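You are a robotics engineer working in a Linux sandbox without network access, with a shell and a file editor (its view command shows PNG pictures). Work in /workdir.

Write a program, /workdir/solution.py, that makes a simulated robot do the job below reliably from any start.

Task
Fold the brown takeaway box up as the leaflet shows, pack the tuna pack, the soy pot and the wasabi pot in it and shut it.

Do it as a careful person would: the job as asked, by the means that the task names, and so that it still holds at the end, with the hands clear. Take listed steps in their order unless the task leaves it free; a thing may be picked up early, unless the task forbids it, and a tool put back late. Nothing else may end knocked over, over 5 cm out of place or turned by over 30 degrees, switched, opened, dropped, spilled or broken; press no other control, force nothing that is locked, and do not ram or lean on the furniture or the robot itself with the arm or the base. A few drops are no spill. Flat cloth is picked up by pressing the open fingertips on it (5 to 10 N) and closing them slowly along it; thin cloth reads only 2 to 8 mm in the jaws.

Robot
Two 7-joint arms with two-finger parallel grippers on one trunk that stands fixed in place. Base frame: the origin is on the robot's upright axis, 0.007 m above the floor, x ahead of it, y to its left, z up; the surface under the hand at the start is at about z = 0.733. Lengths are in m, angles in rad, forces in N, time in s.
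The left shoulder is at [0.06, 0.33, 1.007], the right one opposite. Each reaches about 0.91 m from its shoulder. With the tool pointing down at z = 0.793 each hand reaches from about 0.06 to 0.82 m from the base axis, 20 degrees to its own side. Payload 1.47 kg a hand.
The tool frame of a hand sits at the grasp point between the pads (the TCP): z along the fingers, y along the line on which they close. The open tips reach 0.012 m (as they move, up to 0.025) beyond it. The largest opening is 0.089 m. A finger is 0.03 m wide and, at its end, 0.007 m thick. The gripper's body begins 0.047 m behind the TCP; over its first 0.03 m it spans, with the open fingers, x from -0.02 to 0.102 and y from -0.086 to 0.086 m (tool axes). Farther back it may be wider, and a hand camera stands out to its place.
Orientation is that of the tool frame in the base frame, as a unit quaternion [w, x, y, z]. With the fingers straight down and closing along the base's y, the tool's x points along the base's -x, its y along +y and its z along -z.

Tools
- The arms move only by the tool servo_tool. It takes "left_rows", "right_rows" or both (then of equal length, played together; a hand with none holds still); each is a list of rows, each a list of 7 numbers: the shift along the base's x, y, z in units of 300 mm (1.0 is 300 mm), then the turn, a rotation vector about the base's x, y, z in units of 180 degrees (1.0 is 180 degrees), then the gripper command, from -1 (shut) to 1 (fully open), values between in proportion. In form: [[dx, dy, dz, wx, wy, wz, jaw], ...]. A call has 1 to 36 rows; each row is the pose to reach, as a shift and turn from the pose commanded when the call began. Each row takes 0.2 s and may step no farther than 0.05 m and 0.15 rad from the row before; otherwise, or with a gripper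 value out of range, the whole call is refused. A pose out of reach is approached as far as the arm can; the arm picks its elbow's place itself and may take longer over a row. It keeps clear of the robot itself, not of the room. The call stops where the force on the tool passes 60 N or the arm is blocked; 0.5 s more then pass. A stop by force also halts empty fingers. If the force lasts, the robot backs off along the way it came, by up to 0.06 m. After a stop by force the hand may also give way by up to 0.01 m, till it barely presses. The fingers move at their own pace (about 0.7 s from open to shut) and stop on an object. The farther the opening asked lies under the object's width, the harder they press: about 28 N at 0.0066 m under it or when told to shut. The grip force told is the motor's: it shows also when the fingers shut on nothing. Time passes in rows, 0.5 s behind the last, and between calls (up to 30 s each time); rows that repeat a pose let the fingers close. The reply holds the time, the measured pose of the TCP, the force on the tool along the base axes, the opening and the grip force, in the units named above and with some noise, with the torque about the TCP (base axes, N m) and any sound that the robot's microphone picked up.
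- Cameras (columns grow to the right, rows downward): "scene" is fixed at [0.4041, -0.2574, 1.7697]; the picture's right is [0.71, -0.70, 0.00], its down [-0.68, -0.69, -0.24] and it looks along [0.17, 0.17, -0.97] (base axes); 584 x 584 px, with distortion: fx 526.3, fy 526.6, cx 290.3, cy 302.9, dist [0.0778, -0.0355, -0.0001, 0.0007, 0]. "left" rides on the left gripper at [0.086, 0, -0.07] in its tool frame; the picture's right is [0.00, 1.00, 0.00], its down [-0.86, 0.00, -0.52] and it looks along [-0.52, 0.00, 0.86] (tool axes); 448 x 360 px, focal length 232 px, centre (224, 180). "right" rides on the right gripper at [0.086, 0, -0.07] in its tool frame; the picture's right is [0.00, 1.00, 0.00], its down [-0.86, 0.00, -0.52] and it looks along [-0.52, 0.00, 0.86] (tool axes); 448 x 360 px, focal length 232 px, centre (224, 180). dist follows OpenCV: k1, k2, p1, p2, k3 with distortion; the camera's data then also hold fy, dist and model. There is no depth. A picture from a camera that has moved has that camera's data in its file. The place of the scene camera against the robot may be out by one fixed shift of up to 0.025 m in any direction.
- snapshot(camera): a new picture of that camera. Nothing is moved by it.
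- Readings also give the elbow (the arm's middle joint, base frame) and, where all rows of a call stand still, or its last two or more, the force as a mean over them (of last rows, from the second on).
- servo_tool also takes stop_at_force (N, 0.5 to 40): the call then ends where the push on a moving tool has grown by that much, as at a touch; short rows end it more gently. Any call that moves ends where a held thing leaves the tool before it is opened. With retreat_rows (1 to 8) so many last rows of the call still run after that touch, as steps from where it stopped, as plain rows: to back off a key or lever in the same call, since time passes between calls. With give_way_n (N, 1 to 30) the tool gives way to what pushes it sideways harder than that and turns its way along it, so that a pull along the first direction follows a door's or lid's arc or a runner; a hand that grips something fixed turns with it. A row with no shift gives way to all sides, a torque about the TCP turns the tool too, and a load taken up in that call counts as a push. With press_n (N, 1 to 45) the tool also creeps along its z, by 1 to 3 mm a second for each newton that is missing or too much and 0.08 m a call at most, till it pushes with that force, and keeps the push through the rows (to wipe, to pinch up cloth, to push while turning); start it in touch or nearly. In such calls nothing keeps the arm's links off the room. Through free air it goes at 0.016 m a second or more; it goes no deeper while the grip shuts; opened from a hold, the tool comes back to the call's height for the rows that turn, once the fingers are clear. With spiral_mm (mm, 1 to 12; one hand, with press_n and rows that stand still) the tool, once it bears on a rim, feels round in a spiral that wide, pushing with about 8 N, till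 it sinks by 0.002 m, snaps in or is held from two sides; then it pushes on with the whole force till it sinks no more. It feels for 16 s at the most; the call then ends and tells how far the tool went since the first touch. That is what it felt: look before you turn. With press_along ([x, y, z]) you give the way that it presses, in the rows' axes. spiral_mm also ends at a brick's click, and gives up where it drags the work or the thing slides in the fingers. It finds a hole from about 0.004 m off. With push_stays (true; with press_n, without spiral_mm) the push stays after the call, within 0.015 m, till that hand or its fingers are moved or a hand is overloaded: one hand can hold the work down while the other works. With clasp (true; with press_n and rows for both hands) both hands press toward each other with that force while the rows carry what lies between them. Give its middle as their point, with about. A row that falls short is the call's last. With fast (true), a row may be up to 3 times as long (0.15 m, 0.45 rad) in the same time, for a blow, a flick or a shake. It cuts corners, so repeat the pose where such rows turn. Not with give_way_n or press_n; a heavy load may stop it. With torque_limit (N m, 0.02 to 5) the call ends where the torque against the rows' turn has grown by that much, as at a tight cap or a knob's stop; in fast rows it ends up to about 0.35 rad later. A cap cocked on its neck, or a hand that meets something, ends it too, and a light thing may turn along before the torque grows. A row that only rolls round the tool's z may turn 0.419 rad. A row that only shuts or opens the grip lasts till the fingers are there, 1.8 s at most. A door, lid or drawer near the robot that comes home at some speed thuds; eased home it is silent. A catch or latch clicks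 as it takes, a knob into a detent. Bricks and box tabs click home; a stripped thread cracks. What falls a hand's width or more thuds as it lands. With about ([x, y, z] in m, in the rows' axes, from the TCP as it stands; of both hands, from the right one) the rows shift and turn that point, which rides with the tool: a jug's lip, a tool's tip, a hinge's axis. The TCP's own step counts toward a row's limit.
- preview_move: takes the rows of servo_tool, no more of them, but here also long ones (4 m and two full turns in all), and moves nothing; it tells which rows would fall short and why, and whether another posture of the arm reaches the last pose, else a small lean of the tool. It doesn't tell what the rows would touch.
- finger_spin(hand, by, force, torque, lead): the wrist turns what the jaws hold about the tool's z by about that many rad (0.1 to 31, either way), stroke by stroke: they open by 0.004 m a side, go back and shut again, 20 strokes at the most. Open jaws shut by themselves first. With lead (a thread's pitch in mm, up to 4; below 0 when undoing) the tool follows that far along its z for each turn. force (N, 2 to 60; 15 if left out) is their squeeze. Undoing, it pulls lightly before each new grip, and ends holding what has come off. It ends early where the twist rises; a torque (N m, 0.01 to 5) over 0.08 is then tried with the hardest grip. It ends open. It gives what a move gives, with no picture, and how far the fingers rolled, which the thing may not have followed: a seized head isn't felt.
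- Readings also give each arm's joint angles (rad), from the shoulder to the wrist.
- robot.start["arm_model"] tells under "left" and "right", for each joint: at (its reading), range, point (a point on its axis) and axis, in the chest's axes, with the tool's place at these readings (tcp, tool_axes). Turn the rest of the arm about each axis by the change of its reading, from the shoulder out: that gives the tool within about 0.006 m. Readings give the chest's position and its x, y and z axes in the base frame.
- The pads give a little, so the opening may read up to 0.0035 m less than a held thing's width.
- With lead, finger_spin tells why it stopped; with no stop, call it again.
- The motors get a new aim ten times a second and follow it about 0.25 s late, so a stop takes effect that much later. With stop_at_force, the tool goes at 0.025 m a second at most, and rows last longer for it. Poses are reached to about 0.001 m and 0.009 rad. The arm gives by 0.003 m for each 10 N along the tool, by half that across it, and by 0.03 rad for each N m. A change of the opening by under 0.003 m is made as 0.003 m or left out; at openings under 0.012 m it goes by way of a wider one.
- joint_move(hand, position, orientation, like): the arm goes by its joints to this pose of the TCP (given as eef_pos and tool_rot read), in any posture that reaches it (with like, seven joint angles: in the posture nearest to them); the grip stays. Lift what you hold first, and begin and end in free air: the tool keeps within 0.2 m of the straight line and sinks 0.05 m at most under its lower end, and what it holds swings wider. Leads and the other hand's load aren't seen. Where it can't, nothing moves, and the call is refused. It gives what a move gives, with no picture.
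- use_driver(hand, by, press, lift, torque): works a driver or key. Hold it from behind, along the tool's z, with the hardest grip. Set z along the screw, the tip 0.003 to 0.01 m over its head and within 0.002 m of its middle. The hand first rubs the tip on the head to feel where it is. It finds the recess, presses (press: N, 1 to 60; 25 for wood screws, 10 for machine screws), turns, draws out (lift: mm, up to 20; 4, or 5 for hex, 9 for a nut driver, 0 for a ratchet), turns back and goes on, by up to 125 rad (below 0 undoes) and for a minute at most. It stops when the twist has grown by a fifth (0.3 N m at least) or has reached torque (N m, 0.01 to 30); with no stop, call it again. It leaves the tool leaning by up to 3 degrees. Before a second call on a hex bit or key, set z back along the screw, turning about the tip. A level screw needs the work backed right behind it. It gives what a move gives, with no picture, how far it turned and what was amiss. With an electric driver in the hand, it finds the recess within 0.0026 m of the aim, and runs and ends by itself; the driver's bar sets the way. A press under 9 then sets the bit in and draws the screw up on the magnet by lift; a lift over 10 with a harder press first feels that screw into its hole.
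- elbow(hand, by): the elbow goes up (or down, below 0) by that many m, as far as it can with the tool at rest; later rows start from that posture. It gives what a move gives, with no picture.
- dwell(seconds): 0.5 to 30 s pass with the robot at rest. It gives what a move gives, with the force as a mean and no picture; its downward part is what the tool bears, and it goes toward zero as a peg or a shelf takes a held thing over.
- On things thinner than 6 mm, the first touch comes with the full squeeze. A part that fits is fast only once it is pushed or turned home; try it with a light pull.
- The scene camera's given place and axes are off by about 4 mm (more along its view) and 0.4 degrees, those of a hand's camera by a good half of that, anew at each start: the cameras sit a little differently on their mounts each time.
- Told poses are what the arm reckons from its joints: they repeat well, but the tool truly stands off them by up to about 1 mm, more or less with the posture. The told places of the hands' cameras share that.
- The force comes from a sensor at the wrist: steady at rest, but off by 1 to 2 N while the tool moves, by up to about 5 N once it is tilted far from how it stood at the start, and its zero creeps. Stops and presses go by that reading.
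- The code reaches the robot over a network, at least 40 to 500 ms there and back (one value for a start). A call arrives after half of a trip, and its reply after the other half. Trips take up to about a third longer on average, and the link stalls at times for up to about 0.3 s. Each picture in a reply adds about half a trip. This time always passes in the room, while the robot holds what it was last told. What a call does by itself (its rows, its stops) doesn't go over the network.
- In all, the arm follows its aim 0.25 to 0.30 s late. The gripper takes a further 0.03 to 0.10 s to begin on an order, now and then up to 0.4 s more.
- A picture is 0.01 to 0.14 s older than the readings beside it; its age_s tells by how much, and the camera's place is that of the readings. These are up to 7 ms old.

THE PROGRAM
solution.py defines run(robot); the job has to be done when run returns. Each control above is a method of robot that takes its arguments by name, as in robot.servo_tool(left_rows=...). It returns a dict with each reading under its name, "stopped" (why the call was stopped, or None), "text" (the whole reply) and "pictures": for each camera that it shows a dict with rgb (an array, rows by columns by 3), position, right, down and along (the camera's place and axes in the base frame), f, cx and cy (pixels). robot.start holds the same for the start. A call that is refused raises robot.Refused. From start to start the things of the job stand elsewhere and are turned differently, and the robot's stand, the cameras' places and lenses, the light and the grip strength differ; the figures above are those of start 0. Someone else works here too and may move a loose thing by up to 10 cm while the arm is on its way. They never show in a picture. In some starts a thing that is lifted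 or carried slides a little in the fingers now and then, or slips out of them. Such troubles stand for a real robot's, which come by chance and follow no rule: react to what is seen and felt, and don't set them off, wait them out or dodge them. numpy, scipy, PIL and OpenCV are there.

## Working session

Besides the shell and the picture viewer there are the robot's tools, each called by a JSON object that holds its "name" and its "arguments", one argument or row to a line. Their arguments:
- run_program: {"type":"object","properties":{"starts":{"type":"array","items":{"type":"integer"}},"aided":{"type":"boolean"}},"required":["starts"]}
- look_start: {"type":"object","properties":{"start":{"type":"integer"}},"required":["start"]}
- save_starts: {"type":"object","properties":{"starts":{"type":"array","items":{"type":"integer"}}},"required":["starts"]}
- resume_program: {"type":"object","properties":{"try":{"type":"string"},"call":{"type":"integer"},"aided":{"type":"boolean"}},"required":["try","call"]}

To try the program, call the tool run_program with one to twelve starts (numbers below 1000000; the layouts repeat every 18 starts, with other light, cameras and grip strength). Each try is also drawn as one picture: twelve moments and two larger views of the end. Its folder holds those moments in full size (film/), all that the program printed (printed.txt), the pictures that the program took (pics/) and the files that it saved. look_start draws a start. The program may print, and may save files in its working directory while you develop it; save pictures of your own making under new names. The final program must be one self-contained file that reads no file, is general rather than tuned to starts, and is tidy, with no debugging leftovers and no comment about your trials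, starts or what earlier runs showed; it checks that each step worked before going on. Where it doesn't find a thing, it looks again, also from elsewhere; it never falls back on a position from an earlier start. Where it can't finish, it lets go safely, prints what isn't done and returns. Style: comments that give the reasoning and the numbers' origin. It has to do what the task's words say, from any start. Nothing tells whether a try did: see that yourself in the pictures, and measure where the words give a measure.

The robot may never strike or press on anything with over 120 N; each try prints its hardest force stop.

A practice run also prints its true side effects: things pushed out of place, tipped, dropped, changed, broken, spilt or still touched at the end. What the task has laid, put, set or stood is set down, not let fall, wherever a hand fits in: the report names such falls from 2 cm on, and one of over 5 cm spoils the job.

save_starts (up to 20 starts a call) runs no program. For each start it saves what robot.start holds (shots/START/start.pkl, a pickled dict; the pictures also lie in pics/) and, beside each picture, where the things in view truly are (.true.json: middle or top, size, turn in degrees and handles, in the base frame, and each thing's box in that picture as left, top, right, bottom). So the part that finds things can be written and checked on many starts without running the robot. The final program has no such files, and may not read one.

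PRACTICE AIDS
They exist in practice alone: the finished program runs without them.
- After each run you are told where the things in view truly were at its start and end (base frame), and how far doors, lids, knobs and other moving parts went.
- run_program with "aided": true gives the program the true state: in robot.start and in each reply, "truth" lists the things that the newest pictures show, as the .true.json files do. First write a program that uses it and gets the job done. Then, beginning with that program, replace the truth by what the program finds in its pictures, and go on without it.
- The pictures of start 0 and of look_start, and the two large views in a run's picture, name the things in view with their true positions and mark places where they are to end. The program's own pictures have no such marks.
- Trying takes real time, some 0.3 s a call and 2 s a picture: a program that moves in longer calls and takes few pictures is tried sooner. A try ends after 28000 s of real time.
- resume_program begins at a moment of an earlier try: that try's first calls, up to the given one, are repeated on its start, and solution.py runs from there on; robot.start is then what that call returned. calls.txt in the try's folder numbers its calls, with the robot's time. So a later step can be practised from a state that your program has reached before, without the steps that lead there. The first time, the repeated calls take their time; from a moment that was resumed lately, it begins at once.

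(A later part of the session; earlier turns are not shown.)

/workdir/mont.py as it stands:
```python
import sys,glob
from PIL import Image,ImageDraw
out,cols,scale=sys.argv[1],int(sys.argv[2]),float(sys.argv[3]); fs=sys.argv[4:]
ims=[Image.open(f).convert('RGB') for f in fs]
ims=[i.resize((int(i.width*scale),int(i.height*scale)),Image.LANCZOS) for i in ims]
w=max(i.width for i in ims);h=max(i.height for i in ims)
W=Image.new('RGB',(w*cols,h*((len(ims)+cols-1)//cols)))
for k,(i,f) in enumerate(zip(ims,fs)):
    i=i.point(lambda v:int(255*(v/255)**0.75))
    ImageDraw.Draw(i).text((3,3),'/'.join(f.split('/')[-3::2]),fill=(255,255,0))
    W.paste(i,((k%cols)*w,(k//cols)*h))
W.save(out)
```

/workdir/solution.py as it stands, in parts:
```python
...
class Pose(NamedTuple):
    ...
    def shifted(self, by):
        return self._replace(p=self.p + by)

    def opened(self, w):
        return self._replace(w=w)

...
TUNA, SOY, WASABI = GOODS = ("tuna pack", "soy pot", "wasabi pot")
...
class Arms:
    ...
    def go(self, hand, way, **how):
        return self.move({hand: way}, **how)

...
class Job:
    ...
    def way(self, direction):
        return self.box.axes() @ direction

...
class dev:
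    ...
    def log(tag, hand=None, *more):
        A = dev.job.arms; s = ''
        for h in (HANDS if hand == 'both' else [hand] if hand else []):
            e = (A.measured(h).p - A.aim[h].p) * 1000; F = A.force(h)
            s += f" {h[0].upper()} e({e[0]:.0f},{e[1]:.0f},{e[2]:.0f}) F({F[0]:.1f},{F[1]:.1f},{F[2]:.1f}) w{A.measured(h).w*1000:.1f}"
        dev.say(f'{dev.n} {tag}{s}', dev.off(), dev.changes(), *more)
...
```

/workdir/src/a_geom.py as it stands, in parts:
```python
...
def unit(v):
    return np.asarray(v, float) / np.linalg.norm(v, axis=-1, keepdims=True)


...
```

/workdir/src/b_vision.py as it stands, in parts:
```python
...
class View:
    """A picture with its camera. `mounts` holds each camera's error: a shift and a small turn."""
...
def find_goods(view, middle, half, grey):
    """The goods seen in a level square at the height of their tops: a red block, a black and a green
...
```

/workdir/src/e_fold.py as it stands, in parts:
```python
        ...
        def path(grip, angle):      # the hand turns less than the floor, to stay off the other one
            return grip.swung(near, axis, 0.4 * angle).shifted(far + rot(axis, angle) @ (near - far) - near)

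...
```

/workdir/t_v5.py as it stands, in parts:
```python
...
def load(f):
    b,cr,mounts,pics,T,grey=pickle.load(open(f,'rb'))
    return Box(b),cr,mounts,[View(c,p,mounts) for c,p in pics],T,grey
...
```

{"name": "run_program", "arguments": {
  "starts": [4001,4002,4003,4004,4005,4006]
}}

```text
start 4001: the program ran to its end; ended at 816 s after 398 calls; force stops 0; side effects: none; picture: runs/083_start4001/film.png
truly, at the start (base frame, m): brown takeaway box middle [0.553, -0.114, 0.751], turned -152.0 degrees; tuna pack middle [0.662, 0.31, 0.763], turned 132.0 degrees; brown takeaway box inside top [0.554, -0.115, 0.753], turned -152.0 degrees; soy pot middle [0.609, 0.262, 0.763], turned 132.0 degrees; wasabi pot middle [0.554, 0.212, 0.763], turned 132.0 degrees; grinder nut middle [0.519, 0.487, 0.903], turned -83.0 degrees; grinder head middle [0.519, 0.488, 0.875], turned -83.0 degrees; grinder barrel middle [0.519, 0.487, 0.816], turned -83.0 degrees; brown takeaway box right side middle [0.454, -0.167, 0.751], turned to 0.0 degrees (shut 90.0, open 0.0); brown takeaway box right front ear middle [0.399, -0.064, 0.751], turned to -0.0 degrees (shut 90.0, open 0.0); order tray middle [0.609, 0.262, 0.753], turned 132.0 degrees; brown takeaway box front wall middle [0.497, -0.011, 0.751], turned to 0.1 degrees (shut 90.0, open 0.0); grinder foot middle [0.519, 0.487, 0.827], turned -83.0 degrees; brown takeaway box wall top middle [0.483, 0.015, 0.751], turned to 0.0 degrees (shut 90.0, open 0.0); brown takeaway box right back ear middle [0.51, -0.27, 0.751], turned to 0.1 degrees (shut 90.0, open 0.0); brown takeaway box inner wall middle [0.47, 0.04, 0.751], turned to 0.0 degrees (shut 90.0, open 0.0)
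truly, at the end (base frame, m): brown takeaway box middle [0.464, -0.138, 0.751], turned 180.0 degrees; brown takeaway box inside top [0.464, -0.14, 0.753], turned 180.0 degrees; brown takeaway box wall top middle [0.464, -0.049, 0.802], turned to 94.9 degrees (shut 90.0, open 0.0); brown takeaway box front wall middle [0.464, -0.046, 0.777], turned to 89.5 degrees (shut 90.0, open 0.0); brown takeaway box inner wall middle [0.464, -0.053, 0.776], turned to 84.3 degrees (shut 90.0, open 0.0); brown takeaway box lid flap middle [0.464, -0.057, 0.775], turned to 86.6 degrees (shut 90.0, open 0.0); brown takeaway box back wall middle [0.464, -0.23, 0.777], turned to 88.8 degrees (shut 90.0, open 0.0); brown takeaway box left back ear middle [0.522, -0.225, 0.777], turned to 93.4 degrees (shut 90.0, open 0.0); brown takeaway box lid middle [0.464, -0.144, 0.799], turned to 93.4 degrees (shut 90.0, open 0.0); brown takeaway box left lid wing middle [0.544, -0.142, 0.779], turned to 95.9 degrees (shut 90.0, open 0.0); brown takeaway box right lid wing middle [0.381, -0.141, 0.779], turned to 88.0 degrees (shut 90.0, open 0.0); brown takeaway box left side middle [0.551, -0.138, 0.777], turned to 89.8 degrees (shut 90.0, open 0.0); brown takeaway box right side middle [0.377, -0.138, 0.777], turned to 89.9 degrees (shut 90.0, open 0.0); order tray middle [0.61, 0.263, 0.753], turned 132.0 degrees; grinder head middle [0.519, 0.488, 0.875], turned -83.0 degrees; grinder nut middle [0.519, 0.487, 0.903], turned -83.0 degrees
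truly, parts that move: brown takeaway box right side turns from 90 (shut) to 0 (open) degrees: 0 at the start, 0 to 152.8 on the way, 89.9 at the end; brown takeaway box right front ear turns from 90 (shut) to 0 (open) degrees: -0 at the start, -52.2 to 141.7 on the way, 89.6 at the end; brown takeaway box front wall turns from 90 (shut) to 0 (open) degrees: 0.1 at the start, -0.4 to 91.2 on the way, 89.5 at the end; brown takeaway box wall top turns from 90 (shut) to 0 (open) degrees: 0 at the start, 0 to 97.8 on the way, 94.9 at the end; brown takeaway box right back ear turns from 90 (shut) to 0 (open) degrees: 0.1 at the start, -52.1 to 157.5 on the way, 91.7 at the end; brown takeaway box inner wall turns from 90 (shut) to 0 (open) degrees: 0 at the start, 0 to 100.8 on the way, 84.3 at the end; brown takeaway box back wall turns from 90 (shut) to 0 (open) degrees: 0 at the start, 0 to 90.6 on the way, 88.8 at the end; brown takeaway box left side turns from 90 (shut) to 0 (open) degrees: 0 at the start, 0 to 150 on the way, 89.8 at the end
The box is folded, packed and shut.

start 4002: the program ran to its end; ended at 762 s after 396 calls; force stops 0; side effects: none; picture: runs/083_start4002/film.png
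truly, at the start (base frame, m): brown takeaway box middle [0.517, -0.226, 0.734], turned -176.0 degrees; tuna pack middle [0.454, 0.145, 0.747], turned -59.0 degrees; brown takeaway box inside top [0.517, -0.228, 0.735], turned -176.0 degrees; soy pot middle [0.517, 0.183, 0.747], turned -59.0 degrees; wasabi pot middle [0.583, 0.222, 0.747], turned -59.0 degrees; grinder nut middle [0.543, 0.395, 0.896], turned -93.0 degrees; grinder head middle [0.543, 0.395, 0.866], turned -93.0 degrees; brown takeaway box right front ear middle [0.397, -0.117, 0.734], turned to -0.0 degrees (shut 90.0, open 0.0); brown takeaway box right side middle [0.405, -0.234, 0.734], turned to 0.0 degrees (shut 90.0, open 0.0); brown takeaway box front wall middle [0.509, -0.109, 0.734], turned to 0.1 degrees (shut 90.0, open 0.0); order tray middle [0.517, 0.183, 0.736], turned -59.0 degrees; grinder barrel middle [0.543, 0.395, 0.803], turned -93.0 degrees; brown takeaway box wall top middle [0.507, -0.081, 0.734], turned to 0.0 degrees (shut 90.0, open 0.0); brown takeaway box inner wall middle [0.504, -0.052, 0.734], turned to 0.0 degrees (shut 90.0, open 0.0); brown takeaway box right back ear middle [0.414, -0.351, 0.734], turned to 0.1 degrees (shut 90.0, open 0.0); brown takeaway box back wall middle [0.526, -0.343, 0.734], turned to 0.0 degrees (shut 90.0, open 0.0)
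truly, at the end (base frame, m): brown takeaway box middle [0.464, -0.143, 0.734], turned -180.0 degrees; brown takeaway box inside top [0.464, -0.145, 0.735], turned -180.0 degrees; brown takeaway box wall top middle [0.464, -0.055, 0.785], turned to 93.8 degrees (shut 90.0, open 0.0); brown takeaway box front wall middle [0.464, -0.051, 0.76], turned to 89.5 degrees (shut 90.0, open 0.0); brown takeaway box inner wall middle [0.464, -0.058, 0.759], turned to 85.4 degrees (shut 90.0, open 0.0); brown takeaway box lid flap middle [0.464, -0.062, 0.758], turned to 88.8 degrees (shut 90.0, open 0.0); order tray middle [0.517, 0.183, 0.736], turned -59.0 degrees; brown takeaway box back wall middle [0.465, -0.235, 0.76], turned to 90.5 degrees (shut 90.0, open 0.0); brown takeaway box left back ear middle [0.523, -0.23, 0.76], turned to 93.2 degrees (shut 90.0, open 0.0); brown takeaway box lid middle [0.464, -0.148, 0.782], turned to 91.5 degrees (shut 90.0, open 0.0); brown takeaway box left lid wing middle [0.545, -0.145, 0.762], turned to 94.3 degrees (shut 90.0, open 0.0); brown takeaway box right lid wing middle [0.382, -0.145, 0.762], turned to 87.9 degrees (shut 90.0, open 0.0); brown takeaway box left side middle [0.551, -0.143, 0.76], turned to 89.6 degrees (shut 90.0, open 0.0); brown takeaway box right side middle [0.378, -0.143, 0.76], turned to 89.6 degrees (shut 90.0, open 0.0); grinder head middle [0.543, 0.395, 0.866], turned -93.0 degrees; grinder nut middle [0.543, 0.395, 0.896], turned -93.0 degrees
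truly, parts that move: brown takeaway box right front ear turns from 90 (shut) to 0 (open) degrees: -0 at the start, -58.8 to 139.5 on the way, 89.6 at the end; brown takeaway box right side turns from 90 (shut) to 0 (open) degrees: 0 at the start, 0 to 154.9 on the way, 89.6 at the end; brown takeaway box front wall turns from 90 (shut) to 0 (open) degrees: 0.1 at the start, -0.4 to 91.3 on the way, 89.5 at the end; brown takeaway box wall top turns from 90 (shut) to 0 (open) degrees: 0 at the start, 0 to 95 on the way, 93.8 at the end; brown takeaway box inner wall turns from 90 (shut) to 0 (open) degrees: 0 at the start, 0 to 106.2 on the way, 85.4 at the end; brown takeaway box right back ear turns from 90 (shut) to 0 (open) degrees: 0.1 at the start, -58.7 to 157 on the way, 91.2 at the end; brown takeaway box back wall turns from 90 (shut) to 0 (open) degrees: 0 at the start, -3.1 to 90.6 on the way, 90.5 at the end; brown takeaway box left back ear turns from 90 (shut) to 0 (open) degrees: 0.1 at the start, -36.2 to 160.8 on the way, 93.2 at the end
The box is folded, packed and shut.

start 4003: the program ran to its end; ended at 889 s after 389 calls; force stops 0; side effects: none; picture: runs/083_start4003/film.png
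truly, at the start (base frame, m): brown takeaway box middle [0.594, -0.25, 0.737], turned 162.0 degrees; tuna pack middle [0.487, 0.045, 0.749], turned 14.0 degrees; brown takeaway box inside top [0.594, -0.252, 0.739], turned 162.0 degrees; soy pot middle [0.47, 0.118, 0.75], turned 14.0 degrees; wasabi pot middle [0.451, 0.195, 0.75], turned 14.0 degrees; brown takeaway box back wall middle [0.559, -0.362, 0.738], turned to 0.1 degrees (shut 90.0, open 0.0); grinder nut middle [0.522, 0.342, 0.887], turned -88.0 degrees; brown takeaway box left side middle [0.701, -0.284, 0.737], turned to -0.0 degrees (shut 90.0, open 0.0); brown takeaway box right side middle [0.487, -0.216, 0.737], turned to -0.0 degrees (shut 90.0, open 0.0); order tray middle [0.47, 0.118, 0.74], turned 14.0 degrees; grinder head middle [0.522, 0.342, 0.859], turned -88.0 degrees; brown takeaway box left back ear middle [0.666, -0.395, 0.738], turned to 0.1 degrees (shut 90.0, open 0.0); brown takeaway box right back ear middle [0.452, -0.328, 0.738], turned to 0.1 degrees (shut 90.0, open 0.0); brown takeaway box front wall middle [0.629, -0.138, 0.738], turned to 0.1 degrees (shut 90.0, open 0.0); brown takeaway box wall top middle [0.638, -0.111, 0.738], turned to 0.0 degrees (shut 90.0, open 0.0); brown takeaway box left front ear middle [0.736, -0.172, 0.738], turned to 0.0 degrees (shut 90.0, open 0.0)
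truly, at the end (base frame, m): brown takeaway box middle [0.467, -0.155, 0.737], turned -180.0 degrees; brown takeaway box inside top [0.467, -0.156, 0.739], turned -180.0 degrees; order tray middle [0.47, 0.118, 0.74], turned 14.0 degrees; brown takeaway box wall top middle [0.466, -0.066, 0.788], turned to 94.3 degrees (shut 90.0, open 0.0); brown takeaway box front wall middle [0.466, -0.063, 0.763], turned to 89.5 degrees (shut 90.0, open 0.0); brown takeaway box inner wall middle [0.466, -0.07, 0.763], turned to 84.8 degrees (shut 90.0, open 0.0); brown takeaway box lid flap middle [0.466, -0.074, 0.761], turned to 87.3 degrees (shut 90.0, open 0.0); brown takeaway box back wall middle [0.467, -0.247, 0.763], turned to 89.4 degrees (shut 90.0, open 0.0); brown takeaway box left back ear middle [0.525, -0.241, 0.763], turned to 92.9 degrees (shut 90.0, open 0.0); brown takeaway box lid middle [0.467, -0.16, 0.785], turned to 92.8 degrees (shut 90.0, open 0.0); brown takeaway box left lid wing middle [0.546, -0.157, 0.765], turned to 96.4 degrees (shut 90.0, open 0.0); brown takeaway box left side middle [0.553, -0.154, 0.763], turned to 90.0 degrees (shut 90.0, open 0.0); brown takeaway box right lid wing middle [0.384, -0.158, 0.765], turned to 87.9 degrees (shut 90.0, open 0.0); brown takeaway box right side middle [0.38, -0.155, 0.763], turned to 89.7 degrees (shut 90.0, open 0.0); grinder head middle [0.522, 0.342, 0.859], turned -88.0 degrees; grinder nut middle [0.522, 0.342, 0.887], turned -88.0 degrees
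truly, parts that move: brown takeaway box back wall turns from 90 (shut) to 0 (open) degrees: 0.1 at the start, -0.3 to 90.6 on the way, 89.4 at the end; brown takeaway box left side turns from 90 (shut) to 0 (open) degrees: -0 at the start, -0 to 152.1 on the way, 90 at the end; brown takeaway box right side turns from 90 (shut) to 0 (open) degrees: -0 at the start, -0 to 151.6 on the way, 89.7 at the end; brown takeaway box left back ear turns from 90 (shut) to 0 (open) degrees: 0.1 at the start, -47.7 to 159.2 on the way, 92.9 at the end; brown takeaway box right back ear turns from 90 (shut) to 0 (open) degrees: 0.1 at the start, -47.8 to 159.3 on the way, 92.8 at the end; brown takeaway box front wall turns from 90 (shut) to 0 (open) degrees: 0.1 at the start, -0.1 to 90.9 on the way, 89.5 at the end; brown takeaway box wall top turns from 90 (shut) to 0 (open) degrees: 0 at the start, 0 to 97.6 on the way, 94.3 at the end; brown takeaway box left front ear turns from 90 (shut) to 0 (open) degrees: 0 at the start, -47.7 to 140.2 on the way, 89.6 at the end
The box is folded, packed and shut.

start 4004: the program ran to its end; ended at 929 s after 389 calls; force stops 0; side effects: none; picture: runs/083_start4004/film.png
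truly, at the start (base frame, m): brown takeaway box middle [0.608, -0.201, 0.751], turned -175.0 degrees; tuna pack middle [0.591, 0.202, 0.763], turned -154.0 degrees; brown takeaway box inside top [0.608, -0.203, 0.752], turned -175.0 degrees; soy pot middle [0.622, 0.138, 0.764], turned -154.0 degrees; wasabi pot middle [0.654, 0.071, 0.764], turned -154.0 degrees; grinder nut middle [0.711, 0.317, 0.902], turned -98.0 degrees; grinder head middle [0.711, 0.317, 0.874], turned -98.0 degrees; grinder barrel middle [0.711, 0.317, 0.815], turned -98.0 degrees; order tray middle [0.622, 0.138, 0.753], turned -154.0 degrees; grinder foot middle [0.711, 0.317, 0.826], turned -98.0 degrees; brown takeaway box right side middle [0.497, -0.212, 0.751], turned to 0.0 degrees (shut 90.0, open 0.0); brown takeaway box right front ear middle [0.486, -0.095, 0.751], turned to -0.0 degrees (shut 90.0, open 0.0); worn burr middle [0.649, 0.452, 0.762], turned -98.0 degrees; spares dish middle [0.649, 0.452, 0.755], turned -98.0 degrees; brown takeaway box right back ear middle [0.508, -0.328, 0.751], turned to 0.1 degrees (shut 90.0, open 0.0); brown takeaway box inner wall middle [0.592, -0.027, 0.751], turned to 0.0 degrees (shut 90.0, open 0.0)
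truly, at the end (base frame, m): brown takeaway box middle [0.519, -0.141, 0.751], turned -180.0 degrees; brown takeaway box inside top [0.519, -0.143, 0.752], turned -180.0 degrees; brown takeaway box wall top middle [0.519, -0.053, 0.802], turned to 94.9 degrees (shut 90.0, open 0.0); brown takeaway box front wall middle [0.519, -0.05, 0.777], turned to 89.5 degrees (shut 90.0, open 0.0); brown takeaway box inner wall middle [0.519, -0.057, 0.776], turned to 84.3 degrees (shut 90.0, open 0.0); brown takeaway box lid flap middle [0.519, -0.06, 0.774], turned to 87.4 degrees (shut 90.0, open 0.0); order tray middle [0.622, 0.138, 0.753], turned -154.0 degrees; brown takeaway box back wall middle [0.52, -0.233, 0.776], turned to 89.5 degrees (shut 90.0, open 0.0); brown takeaway box left back ear middle [0.578, -0.227, 0.776], turned to 93.8 degrees (shut 90.0, open 0.0); brown takeaway box lid middle [0.519, -0.147, 0.798], turned to 92.7 degrees (shut 90.0, open 0.0); brown takeaway box left lid wing middle [0.599, -0.144, 0.779], turned to 96.6 degrees (shut 90.0, open 0.0); brown takeaway box left side middle [0.606, -0.141, 0.776], turned to 89.9 degrees (shut 90.0, open 0.0); brown takeaway box right lid wing middle [0.437, -0.144, 0.778], turned to 88.0 degrees (shut 90.0, open 0.0); brown takeaway box right side middle [0.433, -0.142, 0.776], turned to 89.9 degrees (shut 90.0, open 0.0); grinder head middle [0.711, 0.317, 0.874], turned -98.0 degrees; grinder nut middle [0.711, 0.317, 0.902], turned -98.0 degrees
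truly, parts that move: brown takeaway box right side turns from 90 (shut) to 0 (open) degrees: 0 at the start, 0 to 155.2 on the way, 89.9 at the end; brown takeaway box right front ear turns from 90 (shut) to 0 (open) degrees: -0 at the start, -59.8 to 140.2 on the way, 89.6 at the end; brown takeaway box right back ear turns from 90 (shut) to 0 (open) degrees: 0.1 at the start, -59.7 to 158 on the way, 92.3 at the end; brown takeaway box inner wall turns from 90 (shut) to 0 (open) degrees: 0 at the start, 0 to 108.9 on the way, 84.3 at the end; brown takeaway box front wall turns from 90 (shut) to 0 (open) degrees: 0.1 at the start, -0.1 to 90.9 on the way, 89.5 at the end; brown takeaway box wall top turns from 90 (shut) to 0 (open) degrees: 0 at the start, 0 to 97 on the way, 94.9 at the end; brown takeaway box back wall turns from 90 (shut) to 0 (open) degrees: 0 at the start, 0 to 90.6 on the way, 89.5 at the end; brown takeaway box right lid wing turns from 90 (shut) to 0 (open) degrees: 0 at the start, -0.4 to 104.5 on the way, 88 at the end
The box is folded, packed and shut.

start 4005: the program ran to its end; ended at 804 s after 387 calls; force stops 0; side effects: none; picture: runs/083_start4005/film.png
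truly, at the start (base frame, m): brown takeaway box middle [0.513, -0.206, 0.75], turned 149.0 degrees; tuna pack middle [0.718, 0.115, 0.763], turned 69.0 degrees; brown takeaway box inside top [0.512, -0.208, 0.751], turned 149.0 degrees; soy pot middle [0.654, 0.14, 0.764], turned 69.0 degrees; wasabi pot middle [0.589, 0.166, 0.764], turned 69.0 degrees; brown takeaway box left side middle [0.609, -0.264, 0.75], turned to 0.0 degrees (shut 90.0, open 0.0); brown takeaway box left back ear middle [0.548, -0.364, 0.75], turned to 0.1 degrees (shut 90.0, open 0.0); grinder nut middle [0.571, 0.386, 0.914], turned -91.0 degrees; brown takeaway box back wall middle [0.452, -0.307, 0.75], turned to 0.0 degrees (shut 90.0, open 0.0); grinder head middle [0.571, 0.386, 0.884], turned -91.0 degrees; grinder barrel middle [0.571, 0.386, 0.82], turned -91.0 degrees; brown takeaway box left front ear middle [0.669, -0.163, 0.75], turned to 0.0 degrees (shut 90.0, open 0.0); brown takeaway box left lid wing middle [0.48, -0.458, 0.75], turned to 0.0 degrees (shut 90.0, open 0.0); brown takeaway box front wall middle [0.573, -0.106, 0.75], turned to 0.1 degrees (shut 90.0, open 0.0); order tray middle [0.654, 0.14, 0.752], turned 69.0 degrees; brown takeaway box lid middle [0.394, -0.403, 0.75], turned to -0.0 degrees (shut 90.0, open 0.0)
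truly, at the end (base frame, m): brown takeaway box middle [0.47, -0.141, 0.75], turned -180.0 degrees; brown takeaway box inside top [0.47, -0.142, 0.751], turned -180.0 degrees; brown takeaway box wall top middle [0.47, -0.052, 0.801], turned to 94.9 degrees (shut 90.0, open 0.0); brown takeaway box front wall middle [0.47, -0.049, 0.775], turned to 89.5 degrees (shut 90.0, open 0.0); brown takeaway box inner wall middle [0.47, -0.056, 0.775], turned to 84.3 degrees (shut 90.0, open 0.0); brown takeaway box lid flap middle [0.47, -0.06, 0.773], turned to 85.3 degrees (shut 90.0, open 0.0); brown takeaway box back wall middle [0.471, -0.233, 0.775], turned to 87.7 degrees (shut 90.0, open 0.0); brown takeaway box left back ear middle [0.529, -0.229, 0.775], turned to 89.6 degrees (shut 90.0, open 0.0); brown takeaway box lid middle [0.47, -0.148, 0.797], turned to 94.5 degrees (shut 90.0, open 0.0); order tray middle [0.654, 0.14, 0.752], turned 69.0 degrees; brown takeaway box right lid wing middle [0.388, -0.145, 0.777], turned to 87.9 degrees (shut 90.0, open 0.0); brown takeaway box right side middle [0.384, -0.141, 0.775], turned to 89.8 degrees (shut 90.0, open 0.0); brown takeaway box left side middle [0.557, -0.14, 0.775], turned to 89.9 degrees (shut 90.0, open 0.0); brown takeaway box left lid wing middle [0.55, -0.145, 0.777], turned to 95.3 degrees (shut 90.0, open 0.0); grinder foot middle [0.571, 0.386, 0.832], turned -91.0 degrees
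truly, parts that move: brown takeaway box left side turns from 90 (shut) to 0 (open) degrees: 0 at the start, 0 to 152.1 on the way, 89.9 at the end; brown takeaway box left back ear turns from 90 (shut) to 0 (open) degrees: 0.1 at the start, -47.5 to 159.8 on the way, 89.6 at the end; brown takeaway box back wall turns from 90 (shut) to 0 (open) degrees: 0 at the start, 0 to 90.6 on the way, 87.7 at the end; brown takeaway box left front ear turns from 90 (shut) to 0 (open) degrees: 0 at the start, -47.5 to 139.6 on the way, 89.6 at the end; brown takeaway box left lid wing turns from 90 (shut) to 0 (open) degrees: 0 at the start, 0 to 162.9 on the way, 95.3 at the end; brown takeaway box front wall turns from 90 (shut) to 0 (open) degrees: 0.1 at the start, -0.4 to 91.2 on the way, 89.5 at the end; brown takeaway box lid turns from 90 (shut) to 0 (open) degrees: -0 at the start, -2.8 to 94.5 on the way, 94.5 at the end; brown takeaway box right side turns from 90 (shut) to 0 (open) degrees: 0 at the start, 0 to 150.7 on the way, 89.8 at the end
The box is folded, packed and shut.

start 4006: the program ran to its end; ended at 804 s after 398 calls; force stops 0; side effects: none; picture: runs/083_start4006/film.png
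truly, at the start (base frame, m): brown takeaway box middle [0.492, -0.196, 0.746], turned -180.0 degrees; tuna pack middle [0.492, 0.07, 0.759], turned 14.0 degrees; brown takeaway box inside top [0.492, -0.198, 0.747], turned -180.0 degrees; soy pot middle [0.476, 0.136, 0.759], turned 14.0 degrees; wasabi pot middle [0.459, 0.204, 0.759], turned 14.0 degrees; grinder nut middle [0.461, 0.352, 0.902], turned -87.0 degrees; grinder head middle [0.461, 0.352, 0.873], turned -87.0 degrees; order tray middle [0.476, 0.136, 0.748], turned 14.0 degrees; grinder barrel middle [0.461, 0.352, 0.812], turned -87.0 degrees; grinder foot middle [0.461, 0.352, 0.824], turned -87.0 degrees; brown takeaway box inner wall middle [0.492, -0.022, 0.746], turned to 0.0 degrees (shut 90.0, open 0.0); brown takeaway box right side middle [0.38, -0.196, 0.746], turned to 0.0 degrees (shut 90.0, open 0.0); brown takeaway box wall top middle [0.492, -0.05, 0.746], turned to 0.0 degrees (shut 90.0, open 0.0); brown takeaway box right front ear middle [0.38, -0.079, 0.746], turned to -0.0 degrees (shut 90.0, open 0.0); brown takeaway box front wall middle [0.492, -0.079, 0.746], turned to 0.1 degrees (shut 90.0, open 0.0); brown takeaway box right back ear middle [0.381, -0.313, 0.746], turned to 0.1 degrees (shut 90.0, open 0.0)
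truly, at the end (base frame, m): brown takeaway box middle [0.466, -0.142, 0.746], turned 180.0 degrees; brown takeaway box inside top [0.466, -0.144, 0.747], turned 180.0 degrees; order tray middle [0.476, 0.136, 0.748], turned 14.0 degrees; brown takeaway box wall top middle [0.467, -0.054, 0.797], turned to 93.3 degrees (shut 90.0, open 0.0); brown takeaway box front wall middle [0.467, -0.051, 0.771], turned to 89.5 degrees (shut 90.0, open 0.0); brown takeaway box inner wall middle [0.466, -0.058, 0.771], turned to 85.9 degrees (shut 90.0, open 0.0); brown takeaway box back wall middle [0.466, -0.235, 0.771], turned to 87.9 degrees (shut 90.0, open 0.0); brown takeaway box left back ear middle [0.524, -0.231, 0.771], turned to 90.3 degrees (shut 90.0, open 0.0); brown takeaway box lid middle [0.466, -0.149, 0.793], turned to 94.3 degrees (shut 90.0, open 0.0); brown takeaway box left lid wing middle [0.546, -0.147, 0.774], turned to 95.9 degrees (shut 90.0, open 0.0); brown takeaway box right lid wing middle [0.383, -0.146, 0.773], turned to 87.9 degrees (shut 90.0, open 0.0); brown takeaway box right side middle [0.379, -0.142, 0.771], turned to 89.6 degrees (shut 90.0, open 0.0); brown takeaway box left side middle [0.553, -0.143, 0.771], turned to 89.6 degrees (shut 90.0, open 0.0); grinder head middle [0.461, 0.352, 0.873], turned -87.0 degrees; grinder nut middle [0.461, 0.352, 0.902], turned -87.0 degrees; box leaflet middle [0.847, -0.048, 0.877], turned -87.0 degrees
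truly, parts that move: brown takeaway box inner wall turns from 90 (shut) to 0 (open) degrees: 0 at the start, 0 to 109.1 on the way, 85.9 at the end; brown takeaway box right side turns from 90 (shut) to 0 (open) degrees: 0 at the start, 0 to 150.1 on the way, 89.6 at the end; brown takeaway box wall top turns from 90 (shut) to 0 (open) degrees: 0 at the start, 0 to 97.3 on the way, 93.3 at the end; brown takeaway box right front ear turns from 90 (shut) to 0 (open) degrees: -0 at the start, -42 to 139.1 on the way, 89.6 at the end; brown takeaway box front wall turns from 90 (shut) to 0 (open) degrees: 0.1 at the start, -0.3 to 91.4 on the way, 89.5 at the end; brown takeaway box right back ear turns from 90 (shut) to 0 (open) degrees: 0.1 at the start, -42 to 156.7 on the way, 90.3 at the end; brown takeaway box back wall turns from 90 (shut) to 0 (open) degrees: 0 at the start, 0 to 90.6 on the way, 87.9 at the end; brown takeaway box left back ear turns from 90 (shut) to 0 (open) degrees: 0.1 at the start, -37.6 to 162.9 on the way, 90.3 at the end
The box is folded, packed and shut.
```

```bash
cd /workdir && cp -r src bak/s083; ./L tuck_wing 'tuck R\|tucked\|taken\|flap L\|flap in\|down\|shows\|!' 110; ./L survey 'TROUBLE\|flat L\|squeeze 60\|out of reach\|thud' 150
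```

```text
runs/083_start4001
381 tuck R e(-4,-1,-1) F(-5.8,-0.5,0.7) w69.2  
382 tucked R e(-1,0,0) F(-0.5,-0.1,0.8) w68.0  
385 taken L e(1,0,-0) F(0.0,0.3,0.6) w55.6 R e(-0,0,0) F(0.0,1.2,-0.2) w68.0  
388 flap L e(0,1,-0) F(0.1,2.6,0.1) w55.9 R e(-1,-1,1) F(-0.1,-2.7,0.0)  
389 flap in L e(0,1,0) F(0.2,2.7,0.3) w55.9 R e(-1,-1,1) F(0.1,-2.4,-0.1)  
392 down L e(0,1,-0) F(-0.4,0.1,-0.8) w55.6 R e(0,-0,1) F(-0.5,0.5,1.1)  
    shows lid 0 40
runs/083_start4002
379 tuck R e(-3,-1,-2) F(-5.5,-0.3,-0.1) w69.2  
380 tucked R e(0,-0,-0) F(1.2,-0.7,1.5) w68.4  
383 taken L e(0,-0,0) F(0.0,0.5,1.1) w56.4 R e(-1,0,-0) F(0.5,0.8,-0.1) w68.0  
386 flap L e(0,-0,0) F(0.8,0.2,0.1) w54.8 R e(-0,0,-0) F(0.0,-0.8,0.4)  
387 flap in L e(0,0,1) F(0.8,2.8,1.0) w54.8 R e(-0,0,-0) F(0.0,-0.1,0.2)  
390 down L e(-0,-0,0) F(-0.1,0.1,-0.5) w57.2 R e(-0,-1,0) F(0.4,0.3,2.9)  
    shows lid 1 39
runs/083_start4003
372 tuck R e(-3,-2,-1) F(-5.5,-1.5,0.2) w69.6  
373 tucked R e(-1,-1,1) F(0.9,0.1,1.2) w68.3  
376 taken L e(1,-0,0) F(0.8,0.4,0.8) w55.6 R e(-0,-0,0) F(0.4,0.8,0.3) w67.9  
379 flap L e(0,1,-0) F(0.4,2.9,0.5) w56.3 R e(-0,-1,0) F(0.0,-2.3,0.3)  
380 flap in L e(0,0,0) F(-0.1,1.6,0.7) w56.3 R e(-0,-0,0) F(0.0,-1.0,-0.2)  
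383 down L e(0,-0,-0) F(-0.4,0.3,-0.6) w55.6 R e(-0,0,1) F(-1.0,-0.8,3.5)  
    shows lid 1 39
runs/083_start4004
372 tuck R e(-3,-1,-2) F(-6.2,-0.7,0.2) w69.0  
373 tucked R e(0,-1,-0) F(0.3,-0.6,1.4) w68.3  
376 taken L e(-0,1,1) F(0.3,-0.4,0.6) w56.6 R e(0,-0,-0) F(0.3,1.1,0.5) w67.9  
379 flap L e(0,1,0) F(0.6,2.0,0.9) w56.9 R e(0,-1,-0) F(0.1,-2.4,0.0)  
380 flap in L e(-0,1,1) F(0.1,1.4,2.1) w57.3 R e(0,0,-0) F(0.0,-0.8,0.1)  
383 down L e(-0,1,0) F(-0.1,-0.2,0.0) w56.2 R e(0,-1,1) F(0.2,0.0,2.8)  
    shows lid 7 33
runs/083_start4005
370 tuck R e(-3,-2,-1) F(-5.6,-1.5,-0.2) w68.7  
371 tucked R e(-1,-0,1) F(0.3,0.0,0.9) w68.0  
374 taken L e(-0,-1,0) F(-0.7,-0.7,0.7) w56.4 R e(-0,-0,-0) F(0.1,0.5,0.3) w68.0  
377 flap L e(-0,0,0) F(-0.3,2.6,0.4) w56.8 R e(-0,-1,-0) F(0.0,-2.2,-0.1)  
378 flap in L e(-0,0,0) F(0.3,2.8,0.1) w56.8 R e(-0,-1,-0) F(-0.1,-2.4,-0.2)  
381 down L e(-1,-1,0) F(0.1,-0.4,-0.8) w56.4 R e(0,1,0) F(-0.1,0.5,0.9)  
    shows lid 2 40
runs/083_start4006
381 tuck R e(-3,-2,-2) F(-5.5,-1.7,0.3) w68.8  
382 tucked R e(-1,-0,1) F(0.7,0.0,0.9) w68.0  
385 taken L e(-0,0,1) F(-0.6,-0.1,1.3) w56.3 R e(-0,0,-0) F(0.1,0.9,0.1) w68.0  
388 flap L e(0,1,0) F(0.1,2.7,0.6) w56.8 R e(-1,-1,0) F(-0.1,-2.3,0.0)  
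389 flap in L e(-0,1,0) F(0.0,2.2,0.3) w56.8 R e(-1,-0,0) F(-0.2,-2.2,0.4)  
392 down L e(0,-0,0) F(0.0,0.0,-0.3) w56.3 R e(0,-0,1) F(0.5,-0.6,1.3)  
    shows lid 4 36
runs/083_start4001
214 flat L e(1,-4,9) F(-2.3,0.8,14.0)  
runs/083_start4002
219 flat L e(2,-7,23) F(-5.7,3.2,30.6)  
231 squeeze 60 L e(1,-2,4) F(-0.1,0.3,6.4) w9.6  
runs/083_start4003
215 flat L e(-0,-4,9) F(-1.5,-0.5,9.3)  
runs/083_start4004
214 flat L e(0,-4,9) F(-0.7,-0.1,9.4)  
runs/083_start4005
214 flat L e(-0,-3,9) F(-0.5,-1.2,10.3)  
runs/083_start4006
216 flat L e(0,-5,8) F(-1.2,0.0,9.9)  
```

View /workdir/runs/083_start4005/film.png

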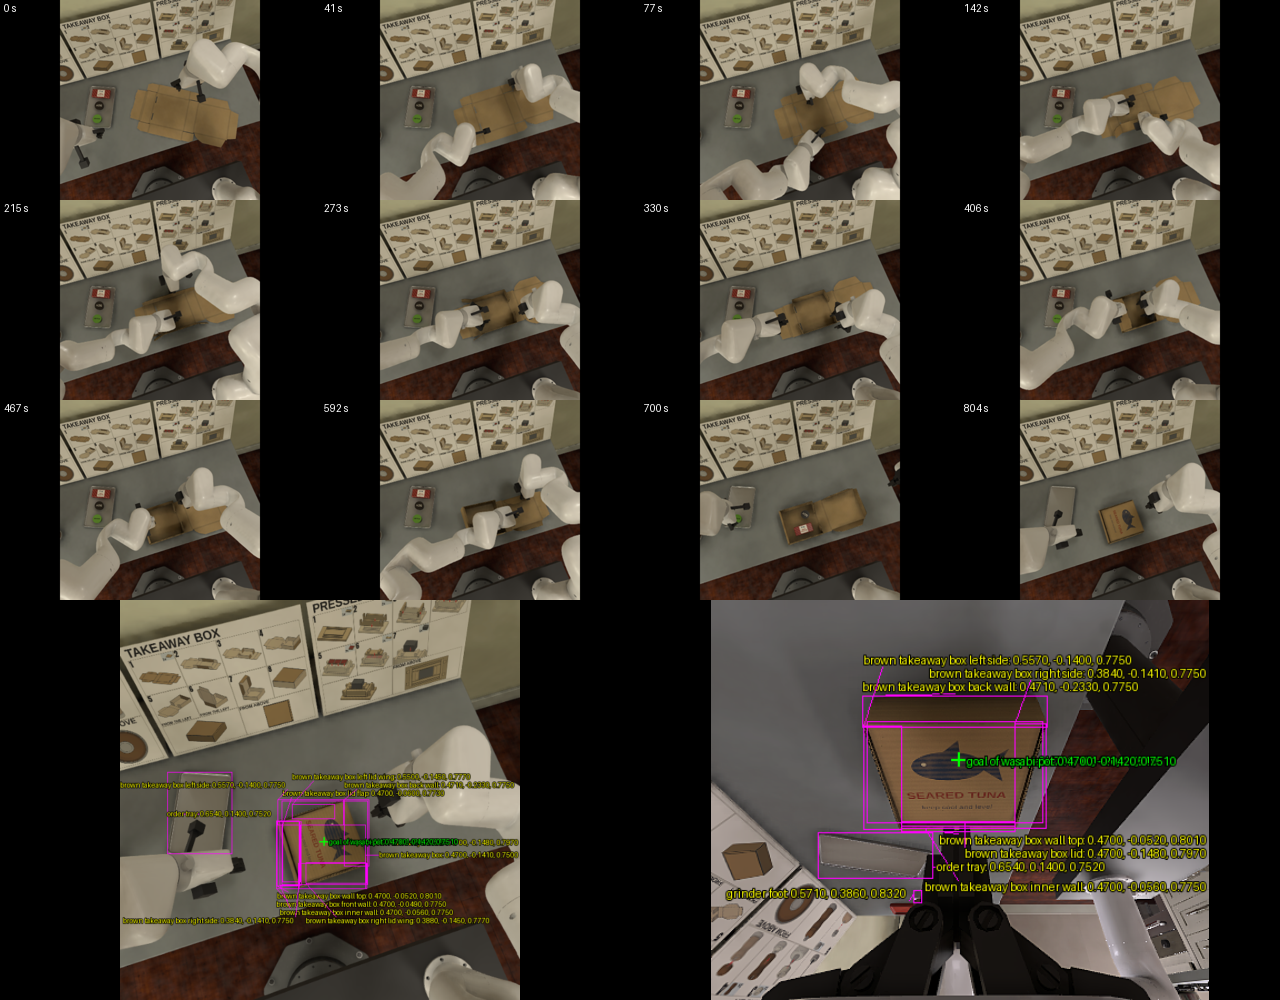

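```bash
cd /workdir && cat > t_mv.py <<'EOF'
import glob,re,sys,numpy as np
for d in sorted(sum((glob.glob(f'runs/{a}*') for a in sys.argv[1:]),[])):
    first={};out=[];step='';w={}
    for l in open(d+'/log.txt'):
        if l.startswith('=='): step=l.split()[1]
        m=re.match(r'\s+(tuna|soy|wasabi) \w+ \[\s*(\S+)\s+(\S+?)\s*\]',l)
        if m:
            p=np.array([float(m[2]),float(m[3])]); first.setdefault(m[1],p)
            if step==m[1] and step not in w: out.append(f'{m[1][0]}{np.linalg.norm(p-first[m[1]])*1000:.0f}')
        m=re.match(r'\d+ (grip|carried) L.* w(\S+)',l)
        if m: w[step]=1; out.append(m[1][0]+m[2])
    print(d[5:],*out)
EOF
python3 t_mv.py 065 083; ./mk tuck_wing 083_start4005 tuna && cat >> solution.py <<'EOF'
_put = Job.put; FR = {TUNA: 3, SOY: 1, WASABI: 13}
def put(self, name):
    if name not in FR: return _put(self, name)
    k = FR.pop(name); go = self.arms.go
    def go2(hand, way, **how):
        self.arms.go = go
        go(hand, way[:k + 1], **how); go(hand, way[k].opened(0.06), rest=0.6); dev.log("INJECTED", "left")
        return go(hand, [way[k].opened(0.06).shifted(0.03 * Z)] + way[k + 1:], rest=0.6, **how)
    self.arms.go = go2
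    return _put(self, name)
Job.put = put
EOF
```

```text
065_start1000 t2 t2 g48.4 c48.4 s2 g44.4 c44.4 w2 w4 g44.4 c44.4
065_start1001 t2 t4 g45.9 c45.9 s3 g46.2 c46.2 w2 w3 g46.2 c46.2
065_start108 t2 t1 g51.2 c51.2 s2 g45.6 c45.6 w2 w4 g45.6 c45.6
065_start111 t3 t1 g45.9 c45.9 s2 g47.6 c47.6 w4 w6 g47.6 c47.6
065_start113
065_start115 t2 t2 g48.8 c36.0 g48.8 c35.2 g48.8 c48.8 s1 g47.3 c47.3 w4 w3 g47.3 c47.3
065_start117 t3 t6 g46.1 c46.1 s3 s3 g44.4 c44.4 w3 w5 g44.7 c44.7
065_start127 t4 t6 g45.6 c45.6 s3 s4 g47.2 c47.2 w4 w5 g47.2 c47.2
065_start2002 t2 t6 g47.5 c47.5 s2 g43.5 c43.5 w4 w6 g43.2 c43.2
065_start3003 t3 t6 g50.4 c50.4 s3 s3 g42.9 c42.9 w3 w5 g43.2 c43.2
083_start4001 t1 t4 g49.1 c49.1 s2 g24.8 g42.0 c42.0 w3 w3 g42.3 c42.3
083_start4002 t5 t3 g46.7 c46.7 s4 g44.4 c44.4 w3 w4 g44.0 c44.0
083_start4003 t4 t4 g48.6 c48.6 s4 s6 g47.3 c47.3 w1 w4 g47.3 c47.3
083_start4004 t3 t1 g46.0 c46.0 s2 s2 g45.2 c45.2 w4 w5 g45.2 c45.2
083_start4005 t8 t9 g45.9 c45.9 s6 s7 g44.5 c44.5 w5 w7 g44.9 c44.9
083_start4006 t3 t2 g48.3 c48.3 s3 g44.5 c44.5 w5 w3 g30.1 g44.8 c44.8
/workdir/runs/083_start4005 call 306
```

```bash
cd /workdir && N=065_start115 ./L tuna | sed -n '1,/== soy/p' | cut -c1-150; N=083_start4001 ./L soy | sed -n '1,/== wasabi/p' | cut -c1-150;  N=083_start4006 ./L wasabi | sed -n '1,/== tuck/p' | cut -c1-150
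```

```text
runs/065_start115
== tuna call 300 t 626
    tuna pack [0.4881 0.0461] [102.2  50.3]
    soy pot [0.4701 0.1193] [47. 46.]
    wasabi pot [0.4508 0.1971] [46.5 43.6]
    tuna pack [0.4866 0.0461] [95.6 50. ]
307 grip L e(-0,-0,-0) F(0.2,-0.1,0.1) w48.8   27.8
   ! 308 ['held l 4
309 carried L e(-1,-0,0) F(0.2,0.0,-0.2) w36.0  
    tuna pack [0.4878 0.0467] [102.6  50.4]
    soy pot [0.4696 0.1196] [46. 45.]
    wasabi pot [0.45   0.1962] [46.4 41.9]
    tuna pack [0.4868 0.0465] [95.8 49.7]
    soy pot [0.472  0.1221] [46.3 41.2]
316 grip L e(0,-0,-0) F(-0.2,0.0,1.0) w48.8   27.6
   ! 317 ['held l 4
318 carried L e(1,-0,-0) F(0.3,-0.1,-0.2) w35.2  
    tuna pack [0.487 0.046] [102.1  50.5]
    soy pot [0.4703 0.1195] [46. 45.]
    wasabi pot [0.4507 0.1974] [46.1 45.9]
    tuna pack [0.4859 0.0456] [95.2 49.6]
    soy pot [0.4717 0.1218] [43.  42.1]
325 grip L e(0,-0,-0) F(-0.8,0.3,0.4) w48.8   27.1
326 carried L e(0,-0,-0) F(-0.5,0.2,-2.1) w48.8  
330 set L e(0,-0,0) F(0.1,-0.5,2.9) w58.5  
    tuna pack [ 0.4324 -0.1479] [101.2  49.6]
== soy call 333 t 697
runs/083_start4001
== soy call 323 t 658
    soy pot [0.6086 0.2632] [40.3 38.5]
    wasabi pot [0.5537 0.2116] [41.1 39.7]
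    wasabi pot [0.5542 0.2117] [41.3 42.6]
330 grip L e(-0,1,0) F(0.2,-0.4,0.4) w24.8   0.1
    soy pot [0.6486 0.3042] [42. 40.]
    wasabi pot [0.5544 0.2128] [41.1 39.8]
339 grip L e(-1,1,1) F(0.6,-0.7,0.8) w42.0   27.6
340 carried L e(0,1,1) F(0.4,0.1,0.1) w42.0  
344 set L e(-0,-0,0) F(-0.4,0.1,-0.2) w51.7  
    tuna pack [ 0.4294 -0.1444] [102.8  49.9]
    tuna pack [ 0.4299 -0.1455] [100.6  49.1]
== wasabi call 349 t 707
runs/083_start4006
== wasabi call 340 t 678
    wasabi pot [0.4585 0.2046] [46.  45.3]
    wasabi pot [0.4586 0.2066] [43.9 43.7]
347 grip L e(0,0,0) F(0.0,-0.2,0.4) w30.1   0.0
    wasabi pot [0.4662 0.1503] [45.4 43.7]
    wasabi pot [0.4665 0.152 ] [43.7 43.3]
356 grip L e(-0,0,0) F(0.3,-0.2,0.7) w44.8   27.7
357 carried L e(0,1,-0) F(0.0,0.1,-0.3) w44.8  
361 set L e(-0,-0,-0) F(0.0,-0.1,0.5) w54.4  
    tuna pack [ 0.428  -0.1441] [100.8  49. ]
    wasabi pot [ 0.4986 -0.1116] [46.1 45.6]
== tuck_wing call 364 t 722
```

```bash
cd /workdir && cat > t_hover.py <<'EOF'
import glob,json,sys,pickle,os
src=''.join(open(f).read() for f in sorted(glob.glob('src/[a-y]*.py')))
exec(''.join(l for l in src.splitlines(True) if not l.rstrip().endswith('#DEV')))
from PIL import Image
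def hovers(pat):
    for d in sorted(sum((glob.glob(f'runs/{a}*') for a in pat),[])):
        if not os.path.exists(d+'/state_tuna.pkl'): continue
        S=pickle.load(open(d+'/state_tuna.pkl','rb'))[1]
        for f in sorted(glob.glob(d+'/pics/*_left.json')):
            c=json.load(open(f)); c=c.get('camera',c) if isinstance(c.get('camera'),dict) else c
            pic={k:(np.array(v) if isinstance(v,list) else v) for k,v in c.items()}
            if abs(pic['along'][2]+0.857)<0.02 and abs(pic['position'][2]-S['box']['z']-0.212)<0.012:
                pic['rgb']=np.array(Image.open(f[:-5]+'.png').convert('RGB'))
                tcp=pic['position']+0.086*unit(pic['along']*[1,1,0]); tcp[2]=S['box']['z']+0.024
                name=min(S['goods'],key=lambda k:np.linalg.norm(S['goods'][k][0]-tcp))
                yield f[:-5]+'.png',name,View('left',pic,S['mounts']),tcp,S
if __name__=='__main__':
    miss=[];n=0
    for f,name,v,tcp,S in hovers(sys.argv[1:]):
        n+=1
        if name not in find_goods(v,tcp,0.15,S['grey']): miss.append(f); print(f,name)
    print(n); os.system('python3 mont.py v/m.png 4 0.75 '+' '.join(miss[:12]))
EOF
cat runs/083_start4001/pics/$(ls runs/083_start4001/pics | grep left.json | tail -1); python3 t_hover.py 065 083
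```

```text
{"position": [0.5508, 0.1163, 0.9278], "right": [-0.006, -0.8153, 0.579], "down": [-0.8545, 0.3049, 0.4205], "along": [-0.5193, -0.4922, -0.6986], "f": 231.6, "cx": 224.0, "cy": 180.0, "age_s": 0.092}runs/065_start1000/pics/361_left.png soy pot
runs/065_start1001/pics/359_left.png soy pot
runs/065_start108/pics/359_left.png soy pot
runs/065_start111/pics/359_left.png soy pot
runs/065_start115/pics/377_left.png soy pot
runs/065_start2002/pics/364_left.png tuna pack
runs/083_start4001/pics/368_left.png tuna pack
runs/083_start4001/pics/377_left.png tuna pack
runs/083_start4002/pics/373_left.png soy pot
runs/083_start4006/pics/367_left.png soy pot
runs/083_start4006/pics/394_left.png soy pot
49
```

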